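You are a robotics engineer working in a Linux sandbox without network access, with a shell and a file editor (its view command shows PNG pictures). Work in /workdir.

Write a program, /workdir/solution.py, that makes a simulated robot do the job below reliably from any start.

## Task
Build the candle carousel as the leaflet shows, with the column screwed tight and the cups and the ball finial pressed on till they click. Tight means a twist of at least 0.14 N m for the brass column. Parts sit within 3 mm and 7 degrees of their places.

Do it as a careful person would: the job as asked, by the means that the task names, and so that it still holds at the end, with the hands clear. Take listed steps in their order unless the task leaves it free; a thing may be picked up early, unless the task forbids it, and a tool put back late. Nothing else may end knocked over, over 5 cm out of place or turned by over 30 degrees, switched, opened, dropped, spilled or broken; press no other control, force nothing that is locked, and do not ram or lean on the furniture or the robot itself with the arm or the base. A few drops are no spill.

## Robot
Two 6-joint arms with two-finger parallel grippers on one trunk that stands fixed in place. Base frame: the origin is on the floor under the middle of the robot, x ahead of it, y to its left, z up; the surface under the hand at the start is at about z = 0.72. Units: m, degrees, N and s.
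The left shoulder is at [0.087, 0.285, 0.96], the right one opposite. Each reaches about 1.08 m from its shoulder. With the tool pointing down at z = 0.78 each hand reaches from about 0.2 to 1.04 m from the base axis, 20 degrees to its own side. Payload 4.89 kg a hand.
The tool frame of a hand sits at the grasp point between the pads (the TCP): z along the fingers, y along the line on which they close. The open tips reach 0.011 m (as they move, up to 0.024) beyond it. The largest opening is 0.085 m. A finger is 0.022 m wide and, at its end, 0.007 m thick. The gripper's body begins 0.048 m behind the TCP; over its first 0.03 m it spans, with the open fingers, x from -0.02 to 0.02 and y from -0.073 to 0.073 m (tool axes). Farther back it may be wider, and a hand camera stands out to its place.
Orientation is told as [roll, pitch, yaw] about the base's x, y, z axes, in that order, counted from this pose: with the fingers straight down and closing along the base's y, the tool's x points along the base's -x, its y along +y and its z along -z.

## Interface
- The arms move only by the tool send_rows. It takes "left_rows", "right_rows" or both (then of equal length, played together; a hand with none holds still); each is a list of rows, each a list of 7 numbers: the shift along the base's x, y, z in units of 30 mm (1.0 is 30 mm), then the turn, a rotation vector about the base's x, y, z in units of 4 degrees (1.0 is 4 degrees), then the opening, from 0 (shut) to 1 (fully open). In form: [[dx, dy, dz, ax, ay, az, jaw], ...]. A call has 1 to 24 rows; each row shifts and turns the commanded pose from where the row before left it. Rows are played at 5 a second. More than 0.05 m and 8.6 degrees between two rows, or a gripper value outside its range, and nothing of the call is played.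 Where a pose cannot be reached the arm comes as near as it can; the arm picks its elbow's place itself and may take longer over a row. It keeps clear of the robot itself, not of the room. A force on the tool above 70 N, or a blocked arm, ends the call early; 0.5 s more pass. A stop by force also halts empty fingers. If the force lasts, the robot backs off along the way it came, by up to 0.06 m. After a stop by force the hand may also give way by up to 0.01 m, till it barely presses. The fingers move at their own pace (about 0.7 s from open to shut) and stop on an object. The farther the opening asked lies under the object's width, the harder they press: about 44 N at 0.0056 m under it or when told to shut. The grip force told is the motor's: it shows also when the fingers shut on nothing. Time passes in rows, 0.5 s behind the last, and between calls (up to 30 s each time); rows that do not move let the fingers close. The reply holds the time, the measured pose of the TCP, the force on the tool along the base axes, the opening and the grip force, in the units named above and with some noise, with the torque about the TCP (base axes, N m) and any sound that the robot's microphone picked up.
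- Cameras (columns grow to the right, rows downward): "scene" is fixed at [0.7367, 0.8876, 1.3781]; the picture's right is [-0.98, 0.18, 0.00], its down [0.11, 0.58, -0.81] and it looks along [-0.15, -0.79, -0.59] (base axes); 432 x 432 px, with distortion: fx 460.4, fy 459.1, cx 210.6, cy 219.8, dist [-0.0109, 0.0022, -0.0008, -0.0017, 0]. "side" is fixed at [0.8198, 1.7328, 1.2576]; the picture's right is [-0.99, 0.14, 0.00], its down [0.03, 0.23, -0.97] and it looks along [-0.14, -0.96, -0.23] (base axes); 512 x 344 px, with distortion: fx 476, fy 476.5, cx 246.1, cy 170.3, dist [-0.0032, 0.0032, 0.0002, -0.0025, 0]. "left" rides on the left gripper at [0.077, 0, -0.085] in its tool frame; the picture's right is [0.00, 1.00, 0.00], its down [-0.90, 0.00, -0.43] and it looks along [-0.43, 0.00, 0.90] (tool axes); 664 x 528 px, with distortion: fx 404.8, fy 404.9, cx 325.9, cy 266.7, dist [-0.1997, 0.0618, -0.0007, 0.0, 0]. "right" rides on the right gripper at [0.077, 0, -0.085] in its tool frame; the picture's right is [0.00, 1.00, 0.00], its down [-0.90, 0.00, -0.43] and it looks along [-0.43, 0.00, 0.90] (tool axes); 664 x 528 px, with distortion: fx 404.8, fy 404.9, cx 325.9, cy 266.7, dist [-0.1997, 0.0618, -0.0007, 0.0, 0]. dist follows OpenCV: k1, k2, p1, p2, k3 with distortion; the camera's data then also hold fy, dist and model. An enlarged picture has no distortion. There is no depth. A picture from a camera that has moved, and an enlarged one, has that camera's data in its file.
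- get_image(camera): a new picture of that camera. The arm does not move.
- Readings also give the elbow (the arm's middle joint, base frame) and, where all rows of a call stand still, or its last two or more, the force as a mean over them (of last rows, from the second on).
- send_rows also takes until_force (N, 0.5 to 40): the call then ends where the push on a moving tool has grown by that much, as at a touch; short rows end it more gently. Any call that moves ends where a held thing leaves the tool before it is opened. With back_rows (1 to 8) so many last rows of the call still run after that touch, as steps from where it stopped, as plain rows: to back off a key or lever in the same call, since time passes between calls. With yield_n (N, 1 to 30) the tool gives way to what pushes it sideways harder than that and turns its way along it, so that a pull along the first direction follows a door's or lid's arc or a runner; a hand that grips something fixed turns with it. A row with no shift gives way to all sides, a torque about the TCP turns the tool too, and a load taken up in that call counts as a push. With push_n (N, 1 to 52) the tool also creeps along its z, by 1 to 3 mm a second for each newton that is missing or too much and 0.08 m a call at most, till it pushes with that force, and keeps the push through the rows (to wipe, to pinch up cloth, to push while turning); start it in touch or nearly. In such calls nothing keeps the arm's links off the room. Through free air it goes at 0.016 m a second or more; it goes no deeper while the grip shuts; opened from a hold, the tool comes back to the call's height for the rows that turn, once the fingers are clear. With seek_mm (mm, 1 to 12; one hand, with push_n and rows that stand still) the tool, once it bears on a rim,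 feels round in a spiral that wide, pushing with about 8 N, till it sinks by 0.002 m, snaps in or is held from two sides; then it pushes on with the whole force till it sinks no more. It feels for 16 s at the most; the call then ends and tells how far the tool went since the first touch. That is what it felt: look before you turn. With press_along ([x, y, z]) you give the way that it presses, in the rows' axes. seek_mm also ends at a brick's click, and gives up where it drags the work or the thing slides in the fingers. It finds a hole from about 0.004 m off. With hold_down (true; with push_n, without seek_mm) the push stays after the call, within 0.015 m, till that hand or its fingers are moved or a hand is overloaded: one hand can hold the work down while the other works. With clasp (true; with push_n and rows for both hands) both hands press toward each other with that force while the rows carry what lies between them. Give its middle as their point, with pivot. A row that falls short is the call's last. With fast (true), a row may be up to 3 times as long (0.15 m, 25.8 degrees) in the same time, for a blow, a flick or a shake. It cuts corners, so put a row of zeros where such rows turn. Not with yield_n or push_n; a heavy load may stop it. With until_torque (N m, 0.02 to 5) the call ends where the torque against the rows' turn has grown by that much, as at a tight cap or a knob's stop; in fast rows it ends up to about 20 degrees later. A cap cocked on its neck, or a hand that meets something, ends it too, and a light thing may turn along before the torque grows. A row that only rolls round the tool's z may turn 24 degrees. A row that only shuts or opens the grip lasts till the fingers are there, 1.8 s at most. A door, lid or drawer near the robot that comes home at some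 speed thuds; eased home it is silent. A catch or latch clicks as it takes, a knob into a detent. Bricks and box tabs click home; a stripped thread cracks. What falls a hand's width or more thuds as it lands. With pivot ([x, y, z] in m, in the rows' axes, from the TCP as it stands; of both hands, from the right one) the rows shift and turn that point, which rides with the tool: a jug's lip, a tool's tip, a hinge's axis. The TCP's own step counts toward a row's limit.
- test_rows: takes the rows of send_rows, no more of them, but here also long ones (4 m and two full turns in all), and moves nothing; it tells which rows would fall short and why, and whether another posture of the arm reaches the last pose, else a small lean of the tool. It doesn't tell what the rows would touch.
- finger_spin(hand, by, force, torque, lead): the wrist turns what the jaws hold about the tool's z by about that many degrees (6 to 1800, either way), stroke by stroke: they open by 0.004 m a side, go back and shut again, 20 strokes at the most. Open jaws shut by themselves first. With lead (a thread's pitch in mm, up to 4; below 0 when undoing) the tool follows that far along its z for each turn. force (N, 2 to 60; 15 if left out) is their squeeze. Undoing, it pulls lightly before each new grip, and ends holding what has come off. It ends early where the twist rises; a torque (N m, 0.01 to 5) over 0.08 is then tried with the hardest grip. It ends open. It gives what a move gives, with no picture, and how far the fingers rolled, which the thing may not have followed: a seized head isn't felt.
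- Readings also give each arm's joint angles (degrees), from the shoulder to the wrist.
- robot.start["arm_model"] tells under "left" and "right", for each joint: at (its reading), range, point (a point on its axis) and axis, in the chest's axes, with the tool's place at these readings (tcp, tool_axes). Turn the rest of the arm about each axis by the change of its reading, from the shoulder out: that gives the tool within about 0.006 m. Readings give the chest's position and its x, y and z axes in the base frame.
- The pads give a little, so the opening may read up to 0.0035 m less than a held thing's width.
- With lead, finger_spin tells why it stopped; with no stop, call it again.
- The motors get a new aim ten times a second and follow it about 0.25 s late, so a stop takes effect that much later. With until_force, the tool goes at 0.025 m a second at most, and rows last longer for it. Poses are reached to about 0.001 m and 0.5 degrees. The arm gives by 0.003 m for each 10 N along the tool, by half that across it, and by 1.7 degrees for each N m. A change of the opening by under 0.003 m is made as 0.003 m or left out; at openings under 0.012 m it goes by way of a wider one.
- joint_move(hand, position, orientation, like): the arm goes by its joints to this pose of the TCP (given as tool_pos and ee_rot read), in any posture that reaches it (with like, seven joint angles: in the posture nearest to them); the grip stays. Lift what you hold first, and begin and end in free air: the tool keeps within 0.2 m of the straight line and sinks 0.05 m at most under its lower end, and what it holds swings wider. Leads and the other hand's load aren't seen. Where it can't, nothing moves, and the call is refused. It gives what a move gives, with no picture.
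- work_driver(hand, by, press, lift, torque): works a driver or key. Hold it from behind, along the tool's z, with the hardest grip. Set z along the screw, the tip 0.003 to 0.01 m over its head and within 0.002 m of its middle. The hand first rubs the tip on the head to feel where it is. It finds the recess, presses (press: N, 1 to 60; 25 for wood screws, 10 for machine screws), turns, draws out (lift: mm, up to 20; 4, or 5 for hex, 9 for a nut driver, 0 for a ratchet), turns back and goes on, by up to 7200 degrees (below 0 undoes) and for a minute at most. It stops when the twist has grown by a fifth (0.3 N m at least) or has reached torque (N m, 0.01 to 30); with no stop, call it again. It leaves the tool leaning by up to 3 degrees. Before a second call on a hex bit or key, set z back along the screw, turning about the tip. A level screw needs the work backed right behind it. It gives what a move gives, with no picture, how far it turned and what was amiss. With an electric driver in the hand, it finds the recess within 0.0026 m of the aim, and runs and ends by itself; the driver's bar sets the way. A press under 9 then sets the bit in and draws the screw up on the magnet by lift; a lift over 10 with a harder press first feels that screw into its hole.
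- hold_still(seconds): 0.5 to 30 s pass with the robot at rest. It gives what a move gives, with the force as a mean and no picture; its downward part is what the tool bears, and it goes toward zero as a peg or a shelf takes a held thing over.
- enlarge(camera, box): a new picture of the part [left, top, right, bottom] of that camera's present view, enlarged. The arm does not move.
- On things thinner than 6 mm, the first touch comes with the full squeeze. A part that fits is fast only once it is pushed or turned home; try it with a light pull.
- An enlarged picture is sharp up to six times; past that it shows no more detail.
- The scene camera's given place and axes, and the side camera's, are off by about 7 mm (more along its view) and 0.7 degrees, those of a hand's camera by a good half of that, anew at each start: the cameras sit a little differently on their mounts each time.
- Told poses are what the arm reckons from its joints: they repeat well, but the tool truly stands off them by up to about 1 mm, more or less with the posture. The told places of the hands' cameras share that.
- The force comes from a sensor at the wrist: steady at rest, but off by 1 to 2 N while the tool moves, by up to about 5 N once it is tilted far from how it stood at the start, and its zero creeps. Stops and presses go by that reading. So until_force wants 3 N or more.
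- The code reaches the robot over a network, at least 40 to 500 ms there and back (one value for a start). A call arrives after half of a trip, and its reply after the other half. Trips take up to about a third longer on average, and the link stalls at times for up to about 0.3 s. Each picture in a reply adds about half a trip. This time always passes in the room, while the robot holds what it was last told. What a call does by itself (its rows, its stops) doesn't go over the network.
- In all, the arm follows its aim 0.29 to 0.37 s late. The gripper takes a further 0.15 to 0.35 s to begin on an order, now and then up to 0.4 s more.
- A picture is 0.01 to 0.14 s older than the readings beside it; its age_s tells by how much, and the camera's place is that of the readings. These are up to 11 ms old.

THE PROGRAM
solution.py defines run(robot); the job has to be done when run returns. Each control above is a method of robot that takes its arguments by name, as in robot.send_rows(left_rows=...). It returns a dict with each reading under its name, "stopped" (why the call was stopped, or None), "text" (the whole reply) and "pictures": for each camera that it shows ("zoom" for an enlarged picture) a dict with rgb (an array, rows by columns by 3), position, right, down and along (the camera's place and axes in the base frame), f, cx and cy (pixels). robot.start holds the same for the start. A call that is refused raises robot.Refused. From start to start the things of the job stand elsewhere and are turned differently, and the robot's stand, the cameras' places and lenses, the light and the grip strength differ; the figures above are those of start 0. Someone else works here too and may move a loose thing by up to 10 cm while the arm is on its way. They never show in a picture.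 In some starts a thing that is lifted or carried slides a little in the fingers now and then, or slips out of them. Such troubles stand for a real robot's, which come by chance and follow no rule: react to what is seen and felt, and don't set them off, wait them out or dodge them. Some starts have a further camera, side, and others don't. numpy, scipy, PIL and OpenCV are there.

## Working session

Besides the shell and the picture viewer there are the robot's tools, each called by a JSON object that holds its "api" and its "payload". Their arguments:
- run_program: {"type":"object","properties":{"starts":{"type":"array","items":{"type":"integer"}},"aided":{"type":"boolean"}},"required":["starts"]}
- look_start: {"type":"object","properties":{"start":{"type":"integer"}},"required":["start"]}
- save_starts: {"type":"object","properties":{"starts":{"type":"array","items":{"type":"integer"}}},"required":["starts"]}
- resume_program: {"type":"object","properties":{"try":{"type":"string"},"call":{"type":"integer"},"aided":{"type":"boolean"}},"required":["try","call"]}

Start 0 reads:
time: 0.0
left_tool_pos: [0.5287, 0.3771, 1.0107]
left_ee_rot: [0.0, 0.1, 0.0]
left_force: [0.0, 0.0, 0.0]
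left_ft_torque: [0.0, 0.0, 0.0]
left_width: 0.0851
left_gripper_force: 0.0
left_joint angles: [-11.3, -2.4, 0.0, 112.0, 109.6, 90.0, -11.3]
left_elbow: [0.0441, 0.41, 1.385]
right_tool_pos: [0.5447, -0.1313, 1.0652]
right_ee_rot: [0.0, 0.0, 0.0]
right_force: [0.0, 0.0, 0.0]
right_ft_torque: [0.0, 0.0, 0.0]
right_width: 0.0851
right_gripper_force: 0.1
right_joint angles: [17.0, 8.5, 0.0, 92.2, 100.8, 90.0, 17.0]
right_elbow: [0.1181, -0.3951, 1.38]
chest position: [-0.0, 0.0, 0.96]
chest axes: [[1.0, 0.0002, 0.0], [-0.0002, 1.0, 0.0], [0.0, 0.0, 1.0]]
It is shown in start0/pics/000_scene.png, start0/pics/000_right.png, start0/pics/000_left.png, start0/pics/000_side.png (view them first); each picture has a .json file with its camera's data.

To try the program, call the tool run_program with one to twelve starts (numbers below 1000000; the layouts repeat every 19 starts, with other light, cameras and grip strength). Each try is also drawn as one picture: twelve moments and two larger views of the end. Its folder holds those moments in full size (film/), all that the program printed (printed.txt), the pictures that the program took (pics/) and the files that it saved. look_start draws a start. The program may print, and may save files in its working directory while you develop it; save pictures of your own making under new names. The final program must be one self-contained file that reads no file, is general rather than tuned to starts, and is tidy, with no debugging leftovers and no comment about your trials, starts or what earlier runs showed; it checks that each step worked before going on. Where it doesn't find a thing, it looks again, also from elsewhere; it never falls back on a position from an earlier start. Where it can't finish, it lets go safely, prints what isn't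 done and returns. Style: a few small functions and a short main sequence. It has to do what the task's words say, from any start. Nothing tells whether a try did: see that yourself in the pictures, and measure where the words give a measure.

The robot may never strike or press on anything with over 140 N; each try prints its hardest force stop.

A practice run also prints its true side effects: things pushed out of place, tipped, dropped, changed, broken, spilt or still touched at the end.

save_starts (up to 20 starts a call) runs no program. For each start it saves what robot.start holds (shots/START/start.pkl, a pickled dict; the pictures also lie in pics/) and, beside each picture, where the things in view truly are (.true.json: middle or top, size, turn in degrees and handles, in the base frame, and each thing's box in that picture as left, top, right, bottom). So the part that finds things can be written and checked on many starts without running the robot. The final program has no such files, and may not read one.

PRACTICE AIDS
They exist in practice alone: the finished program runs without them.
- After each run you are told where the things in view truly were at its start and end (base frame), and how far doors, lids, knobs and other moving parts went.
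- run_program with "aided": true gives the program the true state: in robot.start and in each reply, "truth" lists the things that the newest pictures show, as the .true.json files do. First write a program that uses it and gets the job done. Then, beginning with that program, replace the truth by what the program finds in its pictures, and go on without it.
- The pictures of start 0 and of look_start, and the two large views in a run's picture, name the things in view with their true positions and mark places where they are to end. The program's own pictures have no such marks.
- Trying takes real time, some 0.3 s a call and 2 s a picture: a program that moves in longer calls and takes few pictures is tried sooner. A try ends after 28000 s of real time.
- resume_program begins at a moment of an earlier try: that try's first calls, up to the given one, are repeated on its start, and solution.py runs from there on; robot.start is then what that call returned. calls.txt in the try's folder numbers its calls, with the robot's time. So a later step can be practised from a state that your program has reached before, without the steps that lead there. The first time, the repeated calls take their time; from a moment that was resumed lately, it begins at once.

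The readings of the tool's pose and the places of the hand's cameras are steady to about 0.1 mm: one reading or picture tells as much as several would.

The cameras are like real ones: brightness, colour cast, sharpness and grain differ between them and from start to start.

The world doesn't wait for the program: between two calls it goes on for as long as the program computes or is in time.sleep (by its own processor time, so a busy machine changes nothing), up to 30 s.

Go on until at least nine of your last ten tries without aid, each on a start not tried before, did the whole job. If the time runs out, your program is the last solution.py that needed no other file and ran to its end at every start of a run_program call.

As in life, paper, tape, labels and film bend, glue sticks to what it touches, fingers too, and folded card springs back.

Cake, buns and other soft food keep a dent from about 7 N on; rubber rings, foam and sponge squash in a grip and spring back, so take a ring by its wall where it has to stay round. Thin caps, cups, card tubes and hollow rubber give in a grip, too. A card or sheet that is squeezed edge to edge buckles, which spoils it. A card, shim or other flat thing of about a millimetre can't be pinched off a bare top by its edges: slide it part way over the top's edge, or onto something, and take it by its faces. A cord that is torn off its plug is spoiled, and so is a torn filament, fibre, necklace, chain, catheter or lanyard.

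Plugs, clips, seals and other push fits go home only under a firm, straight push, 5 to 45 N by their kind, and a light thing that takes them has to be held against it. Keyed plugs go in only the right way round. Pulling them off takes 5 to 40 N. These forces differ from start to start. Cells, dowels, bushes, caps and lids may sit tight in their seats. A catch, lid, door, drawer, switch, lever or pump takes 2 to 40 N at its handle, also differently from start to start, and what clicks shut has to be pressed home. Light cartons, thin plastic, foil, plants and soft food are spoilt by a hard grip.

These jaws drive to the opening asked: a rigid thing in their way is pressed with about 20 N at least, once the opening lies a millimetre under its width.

```bash
cd /workdir; ls -laR . | head -50; cat start0/pics/*.json; nproc; free -g
```

```text
.:
total 16
drwxr-xr-x  4 agent agent 4096 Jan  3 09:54 .
drwxr-xr-x 22 root  root  4096 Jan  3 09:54 ..
drwxr-xr-x  2 agent agent 4096 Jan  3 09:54 pics
drwxr-xr-x  3 agent agent 4096 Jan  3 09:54 start0

./pics:
total 8
drwxr-xr-x 2 agent agent 4096 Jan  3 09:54 .
drwxr-xr-x 4 agent agent 4096 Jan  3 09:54 ..

./start0:
total 12
drwxr-xr-x 3 agent agent 4096 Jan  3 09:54 .
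drwxr-xr-x 4 agent agent 4096 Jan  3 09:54 ..
drwxr-xr-x 2 agent agent 4096 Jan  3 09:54 pics

./start0/pics:
total 1656
drwxr-xr-x 2 agent agent   4096 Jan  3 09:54 .
drwxr-xr-x 3 agent agent   4096 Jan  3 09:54 ..
-rw-r--r-- 1 agent agent    273 Jan  1  1970 000_left.json
-rw-r--r-- 1 agent agent 545060 Jan  1  1970 000_left.png
-rw-r--r-- 1 agent agent    270 Jan  1  1970 000_right.json
-rw-r--r-- 1 agent agent 513957 Jan  1  1970 000_right.png
-rw-r--r-- 1 agent agent    278 Jan  1  1970 000_scene.json
-rw-r--r-- 1 agent agent 315621 Jan  1  1970 000_scene.png
-rw-r--r-- 1 agent agent    274 Jan  1  1970 000_side.json
-rw-r--r-- 1 agent agent 285445 Jan  1  1970 000_side.png
{"position": [0.4517, 0.3771, 1.0937], "right": [0.0002, 1.0, -0.0002], "down": [0.9036, -0.0001, 0.4285], "along": [0.4285, -0.0004, -0.9036], "f": 404.8, "cx": 325.9, "cy": 266.7, "fy": 404.9, "dist": [-0.1997, 0.0618, -0.0007, 0.0, 0], "model": "radial", "age_s": 0.028}{"position": [0.4682, -0.1334, 1.1492], "right": [-0.0003, 1.0, 0.0006], "down": [0.903, 0.0002, 0.4297], "along": [0.4297, 0.0006, -0.903], "f": 404.8, "cx": 325.9, "cy": 266.7, "fy": 404.9, "dist": [-0.1997, 0.0618, -0.0007, 0.0, 0], "model": "radial", "age_s": 0.023}{"position": [0.7367, 0.8876, 1.3781], "right": [-0.9836, 0.1802, 0.0], "down": [0.1063, 0.5802, -0.8075], "along": [-0.1455, -0.7943, -0.5899], "f": 460.4, "cx": 210.6, "cy": 219.8, "fy": 459.1, "dist": [-0.0109, 0.0022, -0.0008, -0.0017, 0], "model": "radial", "age_s": 0.023}{"position": [0.8198, 1.7328, 1.2576], "right": [-0.9903, 0.1389, 0.0], "down": [0.0325, 0.232, -0.9722], "along": [-0.135, -0.9628, -0.2343], "f": 476.0, "cx": 246.1, "cy": 170.3, "fy": 476.5, "dist": [-0.0032, 0.0032, 0.0002, -0.0025, 0], "model": "radial", "age_s": 0.03}2
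               total        used        free      shared  buff/cache   available
Mem:               3           0           3           0           0           3
Swap:              0           0           0
```

View /workdir/start0/pics/000_scene.png

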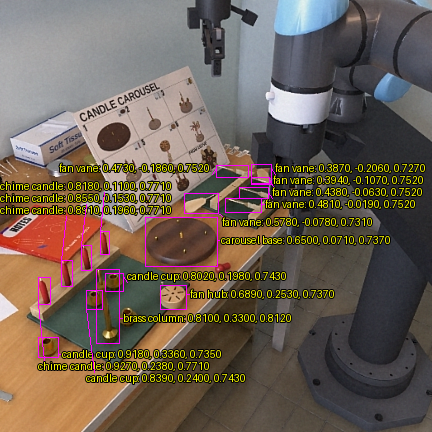

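View /workdir/start0/pics/000_right.png

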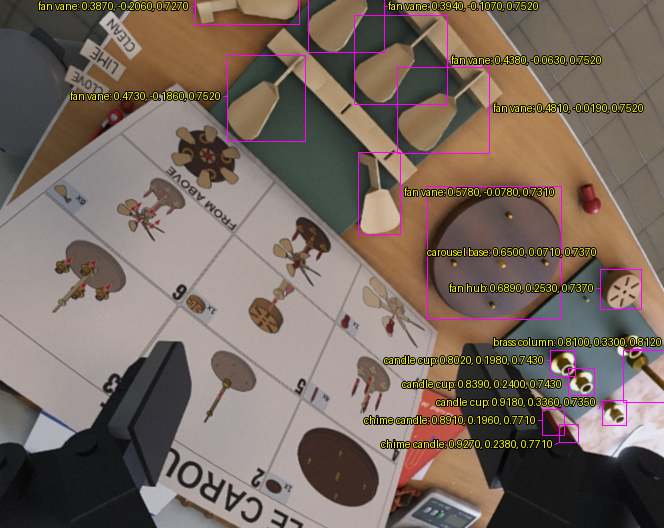

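View /workdir/start0/pics/000_left.png

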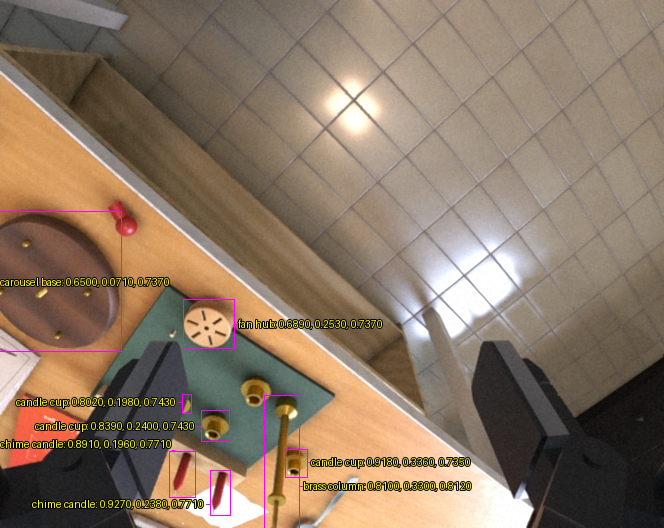

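View /workdir/start0/pics/000_side.png

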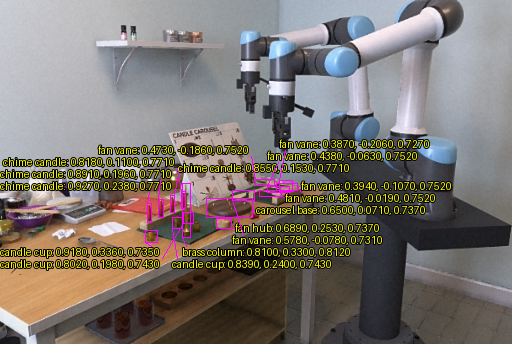

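{"api": "save_starts", "payload": {"starts": [0,1,2,3,4,5,6,7,8,9,10,11,12,13,14,15,16,17,18]}}

```text
shots/0: start.pkl, pics/000_scene.true.json, pics/000_right.true.json, pics/000_left.true.json, pics/000_side.true.json
shots/1: start.pkl, pics/000_scene.true.json, pics/000_right.true.json, pics/000_left.true.json, pics/000_side.true.json
shots/2: start.pkl, pics/000_scene.true.json, pics/000_right.true.json, pics/000_left.true.json, pics/000_side.true.json
shots/3: start.pkl, pics/000_scene.true.json, pics/000_right.true.json, pics/000_left.true.json, pics/000_side.true.json
shots/4: start.pkl, pics/000_scene.true.json, pics/000_right.true.json, pics/000_left.true.json, pics/000_side.true.json
shots/5: start.pkl, pics/000_scene.true.json, pics/000_right.true.json, pics/000_left.true.json, pics/000_side.true.json
shots/6: start.pkl, pics/000_scene.true.json, pics/000_right.true.json, pics/000_left.true.json, pics/000_side.true.json
shots/7: start.pkl, pics/000_scene.true.json, pics/000_right.true.json, pics/000_left.true.json, pics/000_side.true.json
shots/8: start.pkl, pics/000_scene.true.json, pics/000_right.true.json, pics/000_left.true.json, pics/000_side.true.json
shots/9: start.pkl, pics/000_scene.true.json, pics/000_right.true.json, pics/000_left.true.json, pics/000_side.true.json
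shots/10: start.pkl, pics/000_scene.true.json, pics/000_right.true.json, pics/000_left.true.json, pics/000_side.true.json
shots/11: start.pkl, pics/000_scene.true.json, pics/000_right.true.json, pics/000_left.true.json, pics/000_side.true.json
shots/12: start.pkl, pics/000_scene.true.json, pics/000_right.true.json, pics/000_left.true.json, pics/000_side.true.json
shots/13: start.pkl, pics/000_scene.true.json, pics/000_right.true.json, pics/000_left.true.json, pics/000_side.true.json
shots/14: start.pkl, pics/000_scene.true.json, pics/000_right.true.json, pics/000_left.true.json, pics/000_side.true.json
shots/15: start.pkl, pics/000_scene.true.json, pics/000_right.true.json, pics/000_left.true.json, pics/000_side.true.json
shots/16: start.pkl, pics/000_scene.true.json, pics/000_right.true.json, pics/000_left.true.json, pics/000_side.true.json
shots/17: start.pkl, pics/000_scene.true.json, pics/000_right.true.json, pics/000_left.true.json, pics/000_side.true.json
shots/18: start.pkl, pics/000_scene.true.json, pics/000_right.true.json, pics/000_left.true.json, pics/000_side.true.json
```

```bash
cd /workdir; ls -R shots | head -40; ls pics | head; python3 -c "import cv2,scipy,numpy,sys;print(cv2.__version__,scipy.__version__,numpy.__version__,sys.version)"; pip list 2>/dev/null
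```

```text
shots:
0
1
10
11
12
13
14
15
16
17
18
2
3
4
5
6
7
8
9

shots/0:
pics
start.pkl

shots/0/pics:
000_left.json
000_left.png
000_left.true.json
000_right.json
000_right.png
000_right.true.json
000_scene.json
000_scene.png
000_scene.true.json
000_side.json
000_side.png
000_side.true.json

shots/1:
4.12.0 1.16.1 2.3.5 3.13.15 (main, Aug  5 2026, 12:25:43) [GCC 15.3.0]
```

```bash
cd /workdir; cat shots/0/pics/000_right.true.json; echo; cat shots/0/pics/000_left.true.json; python3 -c "
import pickle
s=pickle.load(open('shots/0/start.pkl','rb'))
for k,v in s.items():
    if k=='pictures':
        for c,p in v.items(): print(c,{a:(b if a!='rgb' else b.shape) for a,b in p.items()})
    else: print(k,repr(v))
"; python3 -c "import torch"; python3 -c "import sklearn"; python3 -c "import numba"; python3 -c "import matplotlib"; which gcc g++ cc
```

```text
{"time_s": 0.0, "things": [{"name": "carousel base", "centre": [0.65, 0.071, 0.737], "size": [0.164, 0.164, 0.034], "yaw": -134.0, "tilt": 0, "foot_top_z": [0.72, 0.754], "box": [427, 186, 561, 319]}, {"name": "chime candle", "centre": [0.927, 0.238, 0.771], "size": [0.012, 0.012, 0.078], "yaw": -130.0, "tilt": 0, "foot_top_z": [0.732, 0.81], "box": [559, 424, 578, 442]}, {"name": "chime candle", "centre": [0.891, 0.196, 0.771], "size": [0.012, 0.012, 0.078], "yaw": -130.0, "tilt": 0, "foot_top_z": [0.732, 0.81], "box": [542, 409, 564, 435]}, {"name": "chime candle", "centre": [0.855, 0.153, 0.771], "size": [0.012, 0.012, 0.078], "yaw": -130.0, "tilt": 0, "foot_top_z": [0.732, 0.81]}, {"name": "chime candle", "centre": [0.818, 0.11, 0.771], "size": [0.012, 0.012, 0.078], "yaw": -130.0, "tilt": 0, "foot_top_z": [0.732, 0.81]}, {"name": "fan hub", "centre": [0.689, 0.253, 0.737], "size": [0.05, 0.05, 0.018], "yaw": -55.0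, "tilt": 0, "foot_top_z": [0.728, 0.746], "box": [600, 269, 641, 309]}, {"name": "fan vane", "centre": [0.481, -0.019, 0.752], "size": [0.095, 0.041, 0.032], "yaw": -45.0, "tilt": 3, "foot_top_z": [0.734, 0.771], "box": [397, 67, 489, 153]}, {"name": "fan vane", "centre": [0.438, -0.063, 0.752], "size": [0.095, 0.041, 0.032], "yaw": -45.0, "tilt": 3, "foot_top_z": [0.734, 0.771], "box": [354, 15, 447, 104]}, {"name": "fan vane", "centre": [0.394, -0.107, 0.752], "size": [0.095, 0.041, 0.032], "yaw": -45.0, "tilt": 3, "foot_top_z": [0.734, 0.771], "box": [308, -22, 384, 52]}, {"name": "fan vane", "centre": [0.578, -0.078, 0.731], "size": [0.095, 0.041, 0.032], "yaw": 11.0, "tilt": 37, "foot_top_z": [0.694, 0.768], "box": [358, 152, 400, 234]}, {"name": "fan vane", "centre": [0.387, -0.206, 0.727], "size": [0.095, 0.041, 0.032], "yaw": 98.0, "tilt": 34, "foot_top_z": [0.694, 0.76], "box": [195, -21, 299, 24]}, {"name": "fan vane", "centre": [0.473, -0.186, 0.752], "size": [0.095, 0.041, 0.032], "yaw": -45.0, "tilt": 3, "foot_top_z": [0.734, 0.771], "box": [227, 55, 305, 141]}, {"name": "brass column", "centre": [0.81, 0.33, 0.812], "size": [0.026, 0.026, 0.168], "yaw": -130.0, "tilt": 0, "foot_top_z": [0.728, 0.896], "box": [623, 350, 674, 402]}, {"name": "candle cup", "centre": [0.918, 0.336, 0.735], "size": [0.034, 0.034, 0.03], "yaw": 137.0, "tilt": 0, "foot_top_z": [0.72, 0.75], "box": [602, 400, 626, 425]}, {"name": "candle cup", "centre": [0.839, 0.24, 0.743], "size": [0.034, 0.034, 0.03], "yaw": -130.0, "tilt": 0, "foot_top_z": [0.728, 0.758], "box": [568, 368, 594, 395]}, {"name": "candle cup", "centre": [0.802, 0.198, 0.743], "size": [0.034, 0.034, 0.03], "yaw": -130.0, "tilt": 0, "foot_top_z": [0.728, 0.758], "box": [550, 350, 575, 376]}]}
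{"time_s": 0.0, "things": [{"name": "carousel base", "centre": [0.65, 0.071, 0.737], "size": [0.164, 0.164, 0.034], "yaw": -134.0, "tilt": 0, "foot_top_z": [0.72, 0.754], "box": [-17, 211, 121, 351]}, {"name": "chime candle", "centre": [0.927, 0.238, 0.771], "size": [0.012, 0.012, 0.078], "yaw": -130.0, "tilt": 0, "foot_top_z": [0.732, 0.81], "box": [210, 470, 230, 515]}, {"name": "chime candle", "centre": [0.891, 0.196, 0.771], "size": [0.012, 0.012, 0.078], "yaw": -130.0, "tilt": 0, "foot_top_z": [0.732, 0.81], "box": [169, 451, 195, 497]}, {"name": "chime candle", "centre": [0.855, 0.153, 0.771], "size": [0.012, 0.012, 0.078], "yaw": -130.0, "tilt": 0, "foot_top_z": [0.732, 0.81]}, {"name": "chime candle", "centre": [0.818, 0.11, 0.771], "size": [0.012, 0.012, 0.078], "yaw": -130.0, "tilt": 0, "foot_top_z": [0.732, 0.81]}, {"name": "fan hub", "centre": [0.689, 0.253, 0.737], "size": [0.05, 0.05, 0.018], "yaw": -55.0, "tilt": 0, "foot_top_z": [0.728, 0.746], "box": [183, 299, 234, 348]}, {"name": "fan vane", "centre": [0.481, -0.019, 0.752], "size": [0.095, 0.041, 0.032], "yaw": -45.0, "tilt": 3, "foot_top_z": [0.734, 0.771]}, {"name": "fan vane", "centre": [0.438, -0.063, 0.752], "size": [0.095, 0.041, 0.032], "yaw": -45.0, "tilt": 3, "foot_top_z": [0.734, 0.771]}, {"name": "fan vane", "centre": [0.394, -0.107, 0.752], "size": [0.095, 0.041, 0.032], "yaw": -45.0, "tilt": 3, "foot_top_z": [0.734, 0.771]}, {"name": "fan vane", "centre": [0.578, -0.078, 0.731], "size": [0.095, 0.041, 0.032], "yaw": 11.0, "tilt": 37, "foot_top_z": [0.694, 0.768]}, {"name": "fan vane", "centre": [0.387, -0.206, 0.727], "size": [0.095, 0.041, 0.032], "yaw": 98.0, "tilt": 34, "foot_top_z": [0.694, 0.76]}, {"name": "fan vane", "centre": [0.473, -0.186, 0.752], "size": [0.095, 0.041, 0.032], "yaw":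 -45.0, "tilt": 3, "foot_top_z": [0.734, 0.771]}, {"name": "brass column", "centre": [0.81, 0.33, 0.812], "size": [0.026, 0.026, 0.168], "yaw": -130.0, "tilt": 0, "foot_top_z": [0.728, 0.896], "box": [264, 395, 299, 534]}, {"name": "candle cup", "centre": [0.918, 0.336, 0.735], "size": [0.034, 0.034, 0.03], "yaw": 137.0, "tilt": 0, "foot_top_z": [0.72, 0.75], "box": [285, 449, 307, 477]}, {"name": "candle cup", "centre": [0.839, 0.24, 0.743], "size": [0.034, 0.034, 0.03], "yaw": -130.0, "tilt": 0, "foot_top_z": [0.728, 0.758], "box": [201, 410, 229, 441]}, {"name": "candle cup", "centre": [0.802, 0.198, 0.743], "size": [0.034, 0.034, 0.03], "yaw": -130.0, "tilt": 0, "foot_top_z": [0.728, 0.758], "box": [182, 394, 191, 413]}]}stopped None
text 'time: 0.0\nleft_tool_pos: [0.5287, 0.3771, 1.0107]\nleft_ee_rot: [0.0, 0.1, 0.0]\nleft_force: [0.0, 0.0, 0.0]\nleft_ft_torque: [0.0, 0.0, 0.0]\nleft_width: 0.0851\nleft_gripper_force: 0.0\nleft_joint angles: [-11.3, -2.4, 0.0, 112.0, 109.6, 90.0, -11.3]\nleft_elbow: [0.0441, 0.41, 1.385]\nright_tool_pos: [0.5447, -0.1313, 1.0652]\nright_ee_rot: [0.0, 0.0, 0.0]\nright_force: [0.0, 0.0, 0.0]\nright_ft_torque: [0.0, 0.0, 0.0]\nright_width: 0.0851\nright_gripper_force: 0.1\nright_joint angles: [17.0, 8.5, 0.0, 92.2, 100.8, 90.0, 17.0]\nright_elbow: [0.1181, -0.3951, 1.38]\nchest position: [-0.0, 0.0, 0.96]\nchest axes: [[1.0, 0.0002, 0.0], [-0.0002, 1.0, 0.0], [0.0, 0.0, 1.0]]'
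time 0.0
left_tool_pos [0.5287, 0.3771, 1.0107]
left_ee_rot [0.0, 0.1, 0.0]
left_force [0.0, 0.0, 0.0]
left_ft_torque [0.0, 0.0, 0.0]
left_width 0.0851
left_gripper_force 0.0
left_joint angles [-11.3, -2.4, 0.0, 112.0, 109.6, 90.0, -11.3]
left_elbow [0.0441, 0.41, 1.385]
right_tool_pos [0.5447, -0.1313, 1.0652]
right_ee_rot [0.0, 0.0, 0.0]
right_force [0.0, 0.0, 0.0]
right_ft_torque [0.0, 0.0, 0.0]
right_width 0.0851
right_gripper_force 0.1
right_joint angles [17.0, 8.5, 0.0, 92.2, 100.8, 90.0, 17.0]
right_elbow [0.1181, -0.3951, 1.38]
chest position [-0.0, 0.0, 0.96]
chest axes [[1.0, 0.0002, 0.0], [-0.0002, 1.0, 0.0], [0.0, 0.0, 1.0]]
scene {'position': array([0.7367, 0.8876, 1.3781]), 'right': array([-0.9836,  0.1802,  0.    ]), 'down': array([ 0.1063,  0.5802, -0.8075]), 'along': array([-0.1455, -0.7943, -0.5899]), 'f': 460.4, 'cx': 210.6, 'cy': 219.8, 'fy': 459.1, 'dist': array([-0.0109,  0.0022, -0.0008, -0.0017,  0.    ]), 'model': 'radial', 'age_s': 0.023, 'rgb': (432, 432, 3)}
right {'position': array([ 0.4682, -0.1334,  1.1492]), 'right': array([-3.e-04,  1.e+00,  6.e-04]), 'down': array([9.030e-01, 2.000e-04, 4.297e-01]), 'along': array([ 4.297e-01,  6.000e-04, -9.030e-01]), 'f': 404.8, 'cx': 325.9, 'cy': 266.7, 'fy': 404.9, 'dist': array([-0.1997,  0.0618, -0.0007,  0.    ,  0.    ]), 'model': 'radial', 'age_s': 0.023, 'rgb': (528, 664, 3)}
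left {'position': array([0.4517, 0.3771, 1.0937]), 'right': array([ 2.e-04,  1.e+00, -2.e-04]), 'down': array([ 9.036e-01, -1.000e-04,  4.285e-01]), 'along': array([ 4.285e-01, -4.000e-04, -9.036e-01]), 'f': 404.8, 'cx': 325.9, 'cy': 266.7, 'fy': 404.9, 'dist': array([-0.1997,  0.0618, -0.0007,  0.    ,  0.    ]), 'model': 'radial', 'age_s': 0.028, 'rgb': (528, 664, 3)}
side {'position': array([0.8198, 1.7328, 1.2576]), 'right': array([-0.9903,  0.1389,  0.    ]), 'down': array([ 0.0325,  0.232 , -0.9722]), 'along': array([-0.135 , -0.9628, -0.2343]), 'f': 476.0, 'cx': 246.1, 'cy': 170.3, 'fy': 476.5, 'dist': array([-0.0032,  0.0032,  0.0002, -0.0025,  0.    ]), 'model': 'radial', 'age_s': 0.03, 'rgb': (344, 512, 3)}
arm_model {'left': {'at': [-11.31, -2.37, 0.0, 112.01, 109.58, 89.98, -11.32], 'range': [[-170.0, 170.0], [-95.0, 112.0], [0.0, 0.0], [2.0, 164.0], [-66.0, 273.0], [-170.0, 170.0], [-175.0, 175.0]], 'point': [[0.06, 0.42, 0.0], [0.0871, 0.2847, 0.0], [0.0871, 0.2847, 0.0], [0.0442, 0.4097, 0.4246], [0.4062, 0.4821, 0.2929], [0.4311, 0.3575, 0.2929], [0.529, 0.3771, 0.1927]], 'axis': [[0.0, 0.0, -1.0], [-0.196, 0.9806, 0.0], [0.0, 0.0, 0.0], [-0.196, 0.9806, 0.0], [0.196, -0.9806, 0.0], [0.9806, 0.196, -0.0012], [0.0011, 0.0005, 1.0]], 'slides': [False, False, False, False, False, False, False], 'tcp': [0.5289, 0.377, 0.0507], 'tool_axes': [[-1.0, 0.0002, 0.0011], [0.0002, 1.0, -0.0005], [-0.0011, -0.0005, -1.0]]}, 'right': {'at': [17.01, 8.52, 0.0, 92.21, 100.75, 89.97, 16.99], 'range': [[-170.0, 170.0], [-95.0, 112.0], [0.0, 0.0], [2.0, 164.0], [-66.0, 273.0], [-170.0, 170.0], [-175.0, 175.0]], 'point': [[0.06, -0.42, 0.0], [0.0196, -0.288, 0.0], [0.0196, -0.288, 0.0], [0.1182, -0.3949, 0.4203], [0.4865, -0.2822, 0.3473], [0.4493, -0.1608, 0.3473], [0.5449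, -0.1315, 0.2474]], 'axis': [[0.0, 0.0, 1.0], [-0.2926, 0.9562, 0.0], [0.0, 0.0, 0.0], [-0.2926, 0.9562, 0.0], [0.2926, -0.9562, 0.0], [-0.9562, -0.2926, -0.0004], [0.0002, 0.0006, -1.0]], 'slides': [False, False, False, False, False, False, False], 'tcp': [0.545, -0.1314, 0.1053], 'tool_axes': [[-1.0, -0.0004, -0.0002], [-0.0004, 1.0, 0.0006], [0.0002, 0.0006, -1.0]]}}Traceback (most recent call last):
  File "<string>", line 1, in <module>
    import torch
ModuleNotFoundError: No module named 'torch'
Traceback (most recent call last):
  File "<string>", line 1, in <module>
    import sklearn
ModuleNotFoundError: No module named 'sklearn'
Traceback (most recent call last):
  File "<string>", line 1, in <module>
    import numba
ModuleNotFoundError: No module named 'numba'
Traceback (most recent call last):
  File "<string>", line 1, in <module>
    import matplotlib
ModuleNotFoundError: No module named 'matplotlib'
which: no gcc in (/usr/local/sbin:/usr/local/bin:/usr/sbin:/usr/bin:/sbin:/bin)
which: no g++ in (/usr/local/sbin:/usr/local/bin:/usr/sbin:/usr/bin:/sbin:/bin)
which: no cc in (/usr/local/sbin:/usr/local/bin:/usr/sbin:/usr/bin:/sbin:/bin)
```

```bash
cd /workdir; mkdir -p dev v; cat > dev/ov.py <<'E'
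import pickle,cv2,numpy as np,json
for g in range(0,19,4):
    rows=[]
    for s in range(g,min(g+4,19)):
        st=pickle.load(open(f'shots/{s}/start.pkl','rb'))
        ims=[]
        for c in ('scene','left','right'):
            im=st['pictures'][c]['rgb'][...,::-1] if 'pictures' in st else st[c]['rgb'][...,::-1]
            im=cv2.resize(im,(int(im.shape[1]*440/im.shape[0]),440),interpolation=cv2.INTER_AREA)
            cv2.putText(im,f'{s} {c}',(5,20),0,.7,(0,255,255),2)
            ims.append(im)
        r=np.hstack(ims); 
        o=np.zeros((440,1700,3),np.uint8); o[:,:min(1700,r.shape[1])]=r[:,:1700]
        rows.append(o)
    cv2.imwrite(f'v/ov{g}.jpg',np.vstack(rows))
for s in range(19):
    st=pickle.load(open(f'shots/{s}/start.pkl','rb'))
    print(s,list(st.keys())[-6:] if s==0 else '',st['left_tool_pos'],st['left_ee_rot'],st['right_tool_pos'],st['right_ee_rot'],st['chest position'],[ (c,st['pictures'][c]['rgb'].shape) for c in st['pictures']])
    T={}
    for c in st['pictures']:
        for t in json.load(open(f'shots/{s}/pics/000_{c}.true.json'))['things']:
            T[(t['name'],tuple(t['centre']))]=t
    for k in sorted(T): 
        t=T[k]
        if s<6: print('    ',t['name'],t['centre'],t['size'],t['yaw'],t['tilt'],t['foot_top_z'])
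E
python3 dev/ov.py
```

```text
0 ['right_joint angles', 'right_elbow', 'chest position', 'chest axes', 'pictures', 'arm_model'] [0.5287, 0.3771, 1.0107] [0.0, 0.1, 0.0] [0.5447, -0.1313, 1.0652] [0.0, 0.0, 0.0] [-0.0, 0.0, 0.96] [('scene', (432, 432, 3)), ('right', (528, 664, 3)), ('left', (528, 664, 3)), ('side', (344, 512, 3))]
     brass column [0.81, 0.33, 0.812] [0.026, 0.026, 0.168] -130.0 0 [0.728, 0.896]
     candle cup [0.802, 0.198, 0.743] [0.034, 0.034, 0.03] -130.0 0 [0.728, 0.758]
     candle cup [0.839, 0.24, 0.743] [0.034, 0.034, 0.03] -130.0 0 [0.728, 0.758]
     candle cup [0.918, 0.336, 0.735] [0.034, 0.034, 0.03] 137.0 0 [0.72, 0.75]
     carousel base [0.65, 0.071, 0.737] [0.164, 0.164, 0.034] -134.0 0 [0.72, 0.754]
     chime candle [0.818, 0.11, 0.771] [0.012, 0.012, 0.078] -130.0 0 [0.732, 0.81]
     chime candle [0.855, 0.153, 0.771] [0.012, 0.012, 0.078] -130.0 0 [0.732, 0.81]
     chime candle [0.891, 0.196, 0.771] [0.012, 0.012, 0.078] -130.0 0 [0.732, 0.81]
     chime candle [0.927, 0.238, 0.771] [0.012, 0.012, 0.078] -130.0 0 [0.732, 0.81]
     fan hub [0.689, 0.253, 0.737] [0.05, 0.05, 0.018] -55.0 0 [0.728, 0.746]
     fan vane [0.387, -0.206, 0.727] [0.095, 0.041, 0.032] 98.0 34 [0.694, 0.76]
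     fan vane [0.394, -0.107, 0.752] [0.095, 0.041, 0.032] -45.0 3 [0.734, 0.771]
     fan vane [0.438, -0.063, 0.752] [0.095, 0.041, 0.032] -45.0 3 [0.734, 0.771]
     fan vane [0.473, -0.186, 0.752] [0.095, 0.041, 0.032] -45.0 3 [0.734, 0.771]
     fan vane [0.481, -0.019, 0.752] [0.095, 0.041, 0.032] -45.0 3 [0.734, 0.771]
     fan vane [0.578, -0.078, 0.731] [0.095, 0.041, 0.032] 11.0 37 [0.694, 0.768]
1  [0.5241, 0.3941, 1.0025] [0.0, 0.0, 0.0] [0.5972, -0.0975, 1.0188] [0.0, -0.1, 0.0] [-0.0, -0.0, 0.9598] [('scene', (432, 432, 3)), ('right', (528, 664, 3)), ('left', (528, 664, 3)), ('side', (344, 512, 3))]
     brass column [0.907, 0.342, 0.812] [0.026, 0.026, 0.168] -135.0 0 [0.728, 0.896]
     candle cup [0.871, 0.267, 0.743] [0.034, 0.034, 0.03] -40.0 0 [0.728, 0.758]
     candle cup [0.928, 0.25, 0.743] [0.034, 0.034, 0.03] -135.0 0 [0.728, 0.758]
     candle cup [1.001, 0.296, 0.743] [0.034, 0.034, 0.03] -173.0 0 [0.728, 0.758]
     carousel base [0.71, 0.053, 0.737] [0.164, 0.164, 0.034] 139.0 0 [0.72, 0.754]
     chime candle [0.898, 0.122, 0.771] [0.012, 0.012, 0.078] -135.0 0 [0.732, 0.81]
     chime candle [0.938, 0.161, 0.771] [0.012, 0.012, 0.078] -135.0 0 [0.732, 0.81]
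     chime candle [0.977, 0.201, 0.771] [0.012, 0.012, 0.078] -135.0 0 [0.732, 0.81]
     chime candle [1.017, 0.24, 0.771] [0.012, 0.012, 0.078] -135.0 0 [0.732, 0.81]
     fan hub [0.764, 0.226, 0.737] [0.05, 0.05, 0.018] 33.0 0 [0.728, 0.746]
     fan vane [0.465, -0.107, 0.752] [0.095, 0.041, 0.032] -45.0 3 [0.734, 0.771]
     fan vane [0.469, -0.21, 0.727] [0.095, 0.041, 0.032] 119.0 34 [0.694, 0.76]
     fan vane [0.508, -0.063, 0.752] [0.095, 0.041, 0.032] -45.0 3 [0.734, 0.771]
     fan vane [0.552, -0.019, 0.752] [0.095, 0.041, 0.032] -45.0 3 [0.734, 0.771]
     fan vane [0.588, -0.142, 0.752] [0.095, 0.041, 0.032] -45.0 3 [0.734, 0.771]
     fan vane [0.631, -0.098, 0.752] [0.095, 0.041, 0.032] -45.0 3 [0.734, 0.771]
2  [0.581, 0.2385, 1.0349] [0.0, 0.0, 0.0] [0.6935, -0.2743, 1.0477] [-0.1, -0.2, 0.1] [0.0, 0.0002, 0.9601] [('scene', (432, 432, 3)), ('right', (528, 664, 3)), ('left', (528, 664, 3)), ('side', (344, 512, 3))]
     brass column [0.766, 0.2, 0.812] [0.026, 0.026, 0.168] -135.0 0 [0.728, 0.896]
     candle cup [0.711, 0.114, 0.743] [0.034, 0.034, 0.03] -48.0 0 [0.728, 0.758]
     candle cup [0.787, 0.108, 0.743] [0.034, 0.034, 0.03] -135.0 0 [0.728, 0.758]
     candle cup [0.83, 0.211, 0.735] [0.034, 0.034, 0.03] -88.0 0 [0.72, 0.75]
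     carousel base [0.573, -0.078, 0.737] [0.164, 0.164, 0.034] -135.0 0 [0.72, 0.754]
     chime candle [0.757, -0.02, 0.771] [0.012, 0.012, 0.078] -135.0 0 [0.732, 0.81]
     chime candle [0.796, 0.02, 0.771] [0.012, 0.012, 0.078] -135.0 0 [0.732, 0.81]
     chime candle [0.836, 0.06, 0.771] [0.012, 0.012, 0.078] -135.0 0 [0.732, 0.81]
     chime candle [0.875, 0.099, 0.771] [0.012, 0.012, 0.078] -135.0 0 [0.732, 0.81]
     fan hub [0.466, -0.005, 0.729] [0.05, 0.05, 0.018] -130.0 0 [0.72, 0.738]
     fan vane [0.323, -0.248, 0.752] [0.095, 0.041, 0.032] -45.0 3 [0.734, 0.771]
     fan vane [0.355, -0.357, 0.731] [0.095, 0.041, 0.032] -179.0 37 [0.694, 0.768]
     fan vane [0.367, -0.204, 0.752] [0.095, 0.041, 0.032] -45.0 3 [0.734, 0.771]
     fan vane [0.411, -0.16, 0.752] [0.095, 0.041, 0.032] -45.0 3 [0.734, 0.771]
     fan vane [0.446, -0.283, 0.752] [0.095, 0.041, 0.032] -45.0 3 [0.734, 0.771]
     fan vane [0.512, -0.219, 0.731] [0.095, 0.041, 0.032] -120.0 32 [0.701, 0.76]
3  [0.5409, 0.1468, 1.0653] [0.0, 0.1, 0.1] [0.5262, -0.2781, 1.0212] [0.0, 0.0, 0.0] [-0.0001, -0.0001, 0.9599] [('scene', (432, 432, 3)), ('right', (528, 664, 3)), ('left', (528, 664, 3)), ('side', (344, 512, 3))]
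     brass column [0.837, 0.129, 0.812] [0.026, 0.026, 0.168] -135.0 0 [0.728, 0.896]
     candle cup [0.818, -0.002, 0.743] [0.034, 0.034, 0.03] -135.0 0 [0.728, 0.758]
     candle cup [0.858, 0.037, 0.743] [0.034, 0.034, 0.03] -135.0 0 [0.728, 0.758]
     candle cup [0.926, 0.085, 0.743] [0.034, 0.034, 0.03] 12.0 0 [0.728, 0.758]
     carousel base [0.643, -0.148, 0.737] [0.164, 0.164, 0.034] -135.0 0 [0.72, 0.754]
     chime candle [0.827, -0.091, 0.771] [0.012, 0.012, 0.078] -135.0 0 [0.732, 0.81]
     chime candle [0.867, -0.051, 0.771] [0.012, 0.012, 0.078] -135.0 0 [0.732, 0.81]
     chime candle [0.907, -0.011, 0.771] [0.012, 0.012, 0.078] -135.0 0 [0.732, 0.81]
     chime candle [0.946, 0.028, 0.771] [0.012, 0.012, 0.078] -135.0 0 [0.732, 0.81]
     fan hub [0.842, 0.207, 0.733] [0.05, 0.05, 0.018] -35.0 11 [0.72, 0.747]
     fan vane [0.353, -0.364, 0.727] [0.095, 0.041, 0.032] -55.0 34 [0.694, 0.76]
     fan vane [0.394, -0.319, 0.752] [0.095, 0.041, 0.032] -45.0 3 [0.734, 0.771]
     fan vane [0.438, -0.275, 0.752] [0.095, 0.041, 0.032] -45.0 3 [0.734, 0.771]
     fan vane [0.45, -0.409, 0.731] [0.095, 0.041, 0.032] -141.0 37 [0.694, 0.768]
     fan vane [0.517, -0.354, 0.752] [0.095, 0.041, 0.032] -45.0 3 [0.734, 0.771]
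     fan vane [0.52, -0.187, 0.729] [0.095, 0.041, 0.032] -75.0 51 [0.7, 0.757]
4  [0.4811, 0.3619, 0.999] [0.0, 0.0, 0.0] [0.601, -0.108, 1.0425] [0.0, 0.0, 0.0] [-0.0, -0.0, 0.9601] [('scene', (432, 432, 3)), ('right', (528, 664, 3)), ('left', (528, 664, 3)), ('side', (344, 512, 3))]
     brass column [0.872, 0.377, 0.812] [0.026, 0.026, 0.168] -135.0 0 [0.728, 0.896]
     candle cup [0.853, 0.246, 0.743] [0.034, 0.034, 0.03] -135.0 0 [0.728, 0.758]
     candle cup [0.893, 0.285, 0.743] [0.034, 0.034, 0.03] -135.0 0 [0.728, 0.758]
     candle cup [0.933, 0.325, 0.743] [0.034, 0.034, 0.03] -135.0 0 [0.728, 0.758]
     carousel base [0.681, 0.132, 0.737] [0.164, 0.164, 0.034] -137.0 0 [0.72, 0.754]
     chime candle [0.863, 0.157, 0.771] [0.012, 0.012, 0.078] -135.0 0 [0.732, 0.81]
     chime candle [0.902, 0.197, 0.771] [0.012, 0.012, 0.078] -135.0 0 [0.732, 0.81]
     chime candle [0.942, 0.236, 0.771] [0.012, 0.012, 0.078] -135.0 0 [0.732, 0.81]
     chime candle [0.981, 0.276, 0.771] [0.012, 0.012, 0.078] -135.0 0 [0.732, 0.81]
     fan hub [1.01, 0.416, 0.729] [0.05, 0.05, 0.018] -57.0 0 [0.72, 0.738]
     fan vane [0.364, -0.11, 0.727] [0.095, 0.041, 0.032] 145.0 34 [0.694, 0.76]
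     fan vane [0.429, -0.071, 0.752] [0.095, 0.041, 0.032] -45.0 3 [0.734, 0.771]
     fan vane [0.454, -0.194, 0.731] [0.095, 0.041, 0.032] -136.0 37 [0.694, 0.768]
     fan vane [0.473, -0.027, 0.752] [0.095, 0.041, 0.032] -45.0 3 [0.734, 0.771]
     fan vane [0.553, 0.036, 0.731] [0.095, 0.041, 0.032] -167.0 32 [0.701, 0.76]
     fan vane [0.624, -0.056, 0.731] [0.095, 0.041, 0.032] -154.0 32 [0.701, 0.76]
5  [0.6871, 0.2388, 1.0376] [0.0, -0.1, 0.0] [0.6725, -0.2466, 0.9822] [0.0, 0.0, -0.1] [-0.0001, -0.0001, 0.9599] [('scene', (432, 432, 3)), ('right', (528, 664, 3)), ('left', (528, 664, 3)), ('side', (344, 512, 3))]
     brass column [0.872, 0.165, 0.812] [0.026, 0.026, 0.168] -135.0 0 [0.728, 0.896]
     candle cup [0.817, 0.07, 0.743] [0.034, 0.034, 0.03] 105.0 0 [0.728, 0.758]
     candle cup [0.893, 0.073, 0.743] [0.034, 0.034, 0.03] -135.0 0 [0.728, 0.758]
     candle cup [0.949, 0.105, 0.743] [0.034, 0.034, 0.03] -111.0 0 [0.728, 0.758]
     carousel base [0.686, -0.096, 0.737] [0.164, 0.164, 0.034] -141.0 0 [0.72, 0.754]
     chime candle [0.863, -0.055, 0.771] [0.012, 0.012, 0.078] -135.0 0 [0.732, 0.81]
     chime candle [0.902, -0.016, 0.771] [0.012, 0.012, 0.078] -135.0 0 [0.732, 0.81]
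     chime candle [0.942, 0.024, 0.771] [0.012, 0.012, 0.078] -135.0 0 [0.732, 0.81]
     chime candle [0.981, 0.064, 0.771] [0.012, 0.012, 0.078] -135.0 0 [0.732, 0.81]
     fan hub [0.717, 0.098, 0.734] [0.05, 0.05, 0.018] -51.0 11 [0.719, 0.748]
     fan vane [0.371, -0.344, 0.727] [0.095, 0.041, 0.032] -59.0 34 [0.694, 0.76]
     fan vane [0.429, -0.284, 0.752] [0.095, 0.041, 0.032] -45.0 3 [0.734, 0.771]
     fan vane [0.473, -0.24, 0.752] [0.095, 0.041, 0.032] -45.0 3 [0.734, 0.771]
     fan vane [0.512, -0.37, 0.731] [0.095, 0.041, 0.032] 53.0 32 [0.701, 0.76]
     fan vane [0.517, -0.196, 0.752] [0.095, 0.041, 0.032] -45.0 3 [0.734, 0.771]
     fan vane [0.596, -0.275, 0.752] [0.095, 0.041, 0.032] -45.0 3 [0.734, 0.771]
6  [0.7117, 0.2818, 0.9845] [0.0, -0.1, 0.0] [0.6073, -0.2643, 1.0329] [-0.1, 0.0, 0.0] [0.0, -0.0001, 0.9599] [('scene', (432, 432, 3)), ('right', (528, 664, 3)), ('left', (528, 664, 3)), ('side', (344, 512, 3))]
7  [0.7202, 0.2837, 0.9744] [-0.1, 0.0, 0.0] [0.5214, -0.2047, 1.0472] [0.0, 0.0, 0.0] [0.0, 0.0001, 0.9599] [('scene', (432, 432, 3)), ('right', (528, 664, 3)), ('left', (528, 664, 3)), ('side', (344, 512, 3))]
8  [0.736, 0.3117, 0.9762] [0.0, -0.1, 0.0] [0.5565, -0.3286, 1.0165] [0.1, -0.1, 0.0] [-0.0, -0.0001, 0.9599] [('scene', (432, 432, 3)), ('right', (528, 664, 3)), ('left', (528, 664, 3)), ('side', (344, 512, 3))]
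9  [0.5168, 0.3207, 1.0286] [0.0, 0.0, 0.0] [0.5344, -0.1706, 1.0543] [0.0, -0.1, 0.0] [0.0, 0.0, 0.9601] [('scene', (432, 432, 3)), ('right', (528, 664, 3)), ('left', (528, 664, 3)), ('side', (344, 512, 3))]
10  [0.6339, 0.2724, 1.0206] [0.0, 0.0, 0.0] [0.5664, -0.2292, 0.965] [0.0, -0.1, 0.0] [-0.0, 0.0001, 0.9601] [('scene', (432, 432, 3)), ('right', (528, 664, 3)), ('left', (528, 664, 3)), ('side', (344, 512, 3))]
11  [0.6968, 0.3237, 0.9867] [0.0, 0.0, 0.1] [0.6083, -0.2726, 1.0138] [0.0, 0.0, 0.0] [-0.0001, -0.0001, 0.96] [('scene', (432, 432, 3)), ('right', (528, 664, 3)), ('left', (528, 664, 3)), ('side', (344, 512, 3))]
12  [0.5435, 0.3367, 1.0594] [0.1, -0.1, -0.1] [0.5716, -0.2052, 1.0298] [0.0, 0.0, 0.0] [0.0, -0.0001, 0.9601] [('scene', (432, 432, 3)), ('right', (528, 664, 3)), ('left', (528, 664, 3)), ('side', (344, 512, 3))]
13  [0.5341, 0.1709, 1.0158] [0.0, 0.0, 0.1] [0.6998, -0.3679, 1.0101] [0.0, -0.1, 0.1] [0.0, -0.0001, 0.9599] [('scene', (432, 432, 3)), ('right', (528, 664, 3)), ('left', (528, 664, 3)), ('side', (344, 512, 3))]
14  [0.5512, 0.3207, 0.984] [0.0, 0.0, 0.0] [0.6029, -0.0834, 1.0632] [0.0, 0.0, 0.0] [0.0, -0.0001, 0.9601] [('scene', (432, 432, 3)), ('right', (528, 664, 3)), ('left', (528, 664, 3)), ('side', (344, 512, 3))]
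15  [0.6034, 0.2378, 1.0502] [0.0, 0.0, 0.0] [0.567, -0.2674, 1.0649] [0.0, 0.0, 0.0] [-0.0001, -0.0001, 0.96] [('scene', (432, 432, 3)), ('right', (528, 664, 3)), ('left', (528, 664, 3)), ('side', (344, 512, 3))]
16  [0.7228, 0.2729, 0.9725] [0.0, 0.0, 0.0] [0.6264, -0.2965, 1.0093] [0.0, 0.0, -0.1] [0.0, 0.0001, 0.96] [('scene', (432, 432, 3)), ('right', (528, 664, 3)), ('left', (528, 664, 3)), ('side', (344, 512, 3))]
17  [0.6416, 0.3331, 0.9823] [0.0, 0.0, 0.0] [0.5227, -0.2012, 1.019] [-0.1, 0.0, 0.1] [-0.0001, -0.0001, 0.9598] [('scene', (432, 432, 3)), ('right', (528, 664, 3)), ('left', (528, 664, 3)), ('side', (344, 512, 3))]
18  [0.5248, 0.1972, 1.0014] [0.0, 0.0, 0.0] [0.6092, -0.2373, 1.0476] [0.0, 0.0, 0.1] [-0.0001, -0.0001, 0.96] [('scene', (432, 432, 3)), ('right', (528, 664, 3)), ('left', (528, 664, 3)), ('side', (344, 512, 3))]
```

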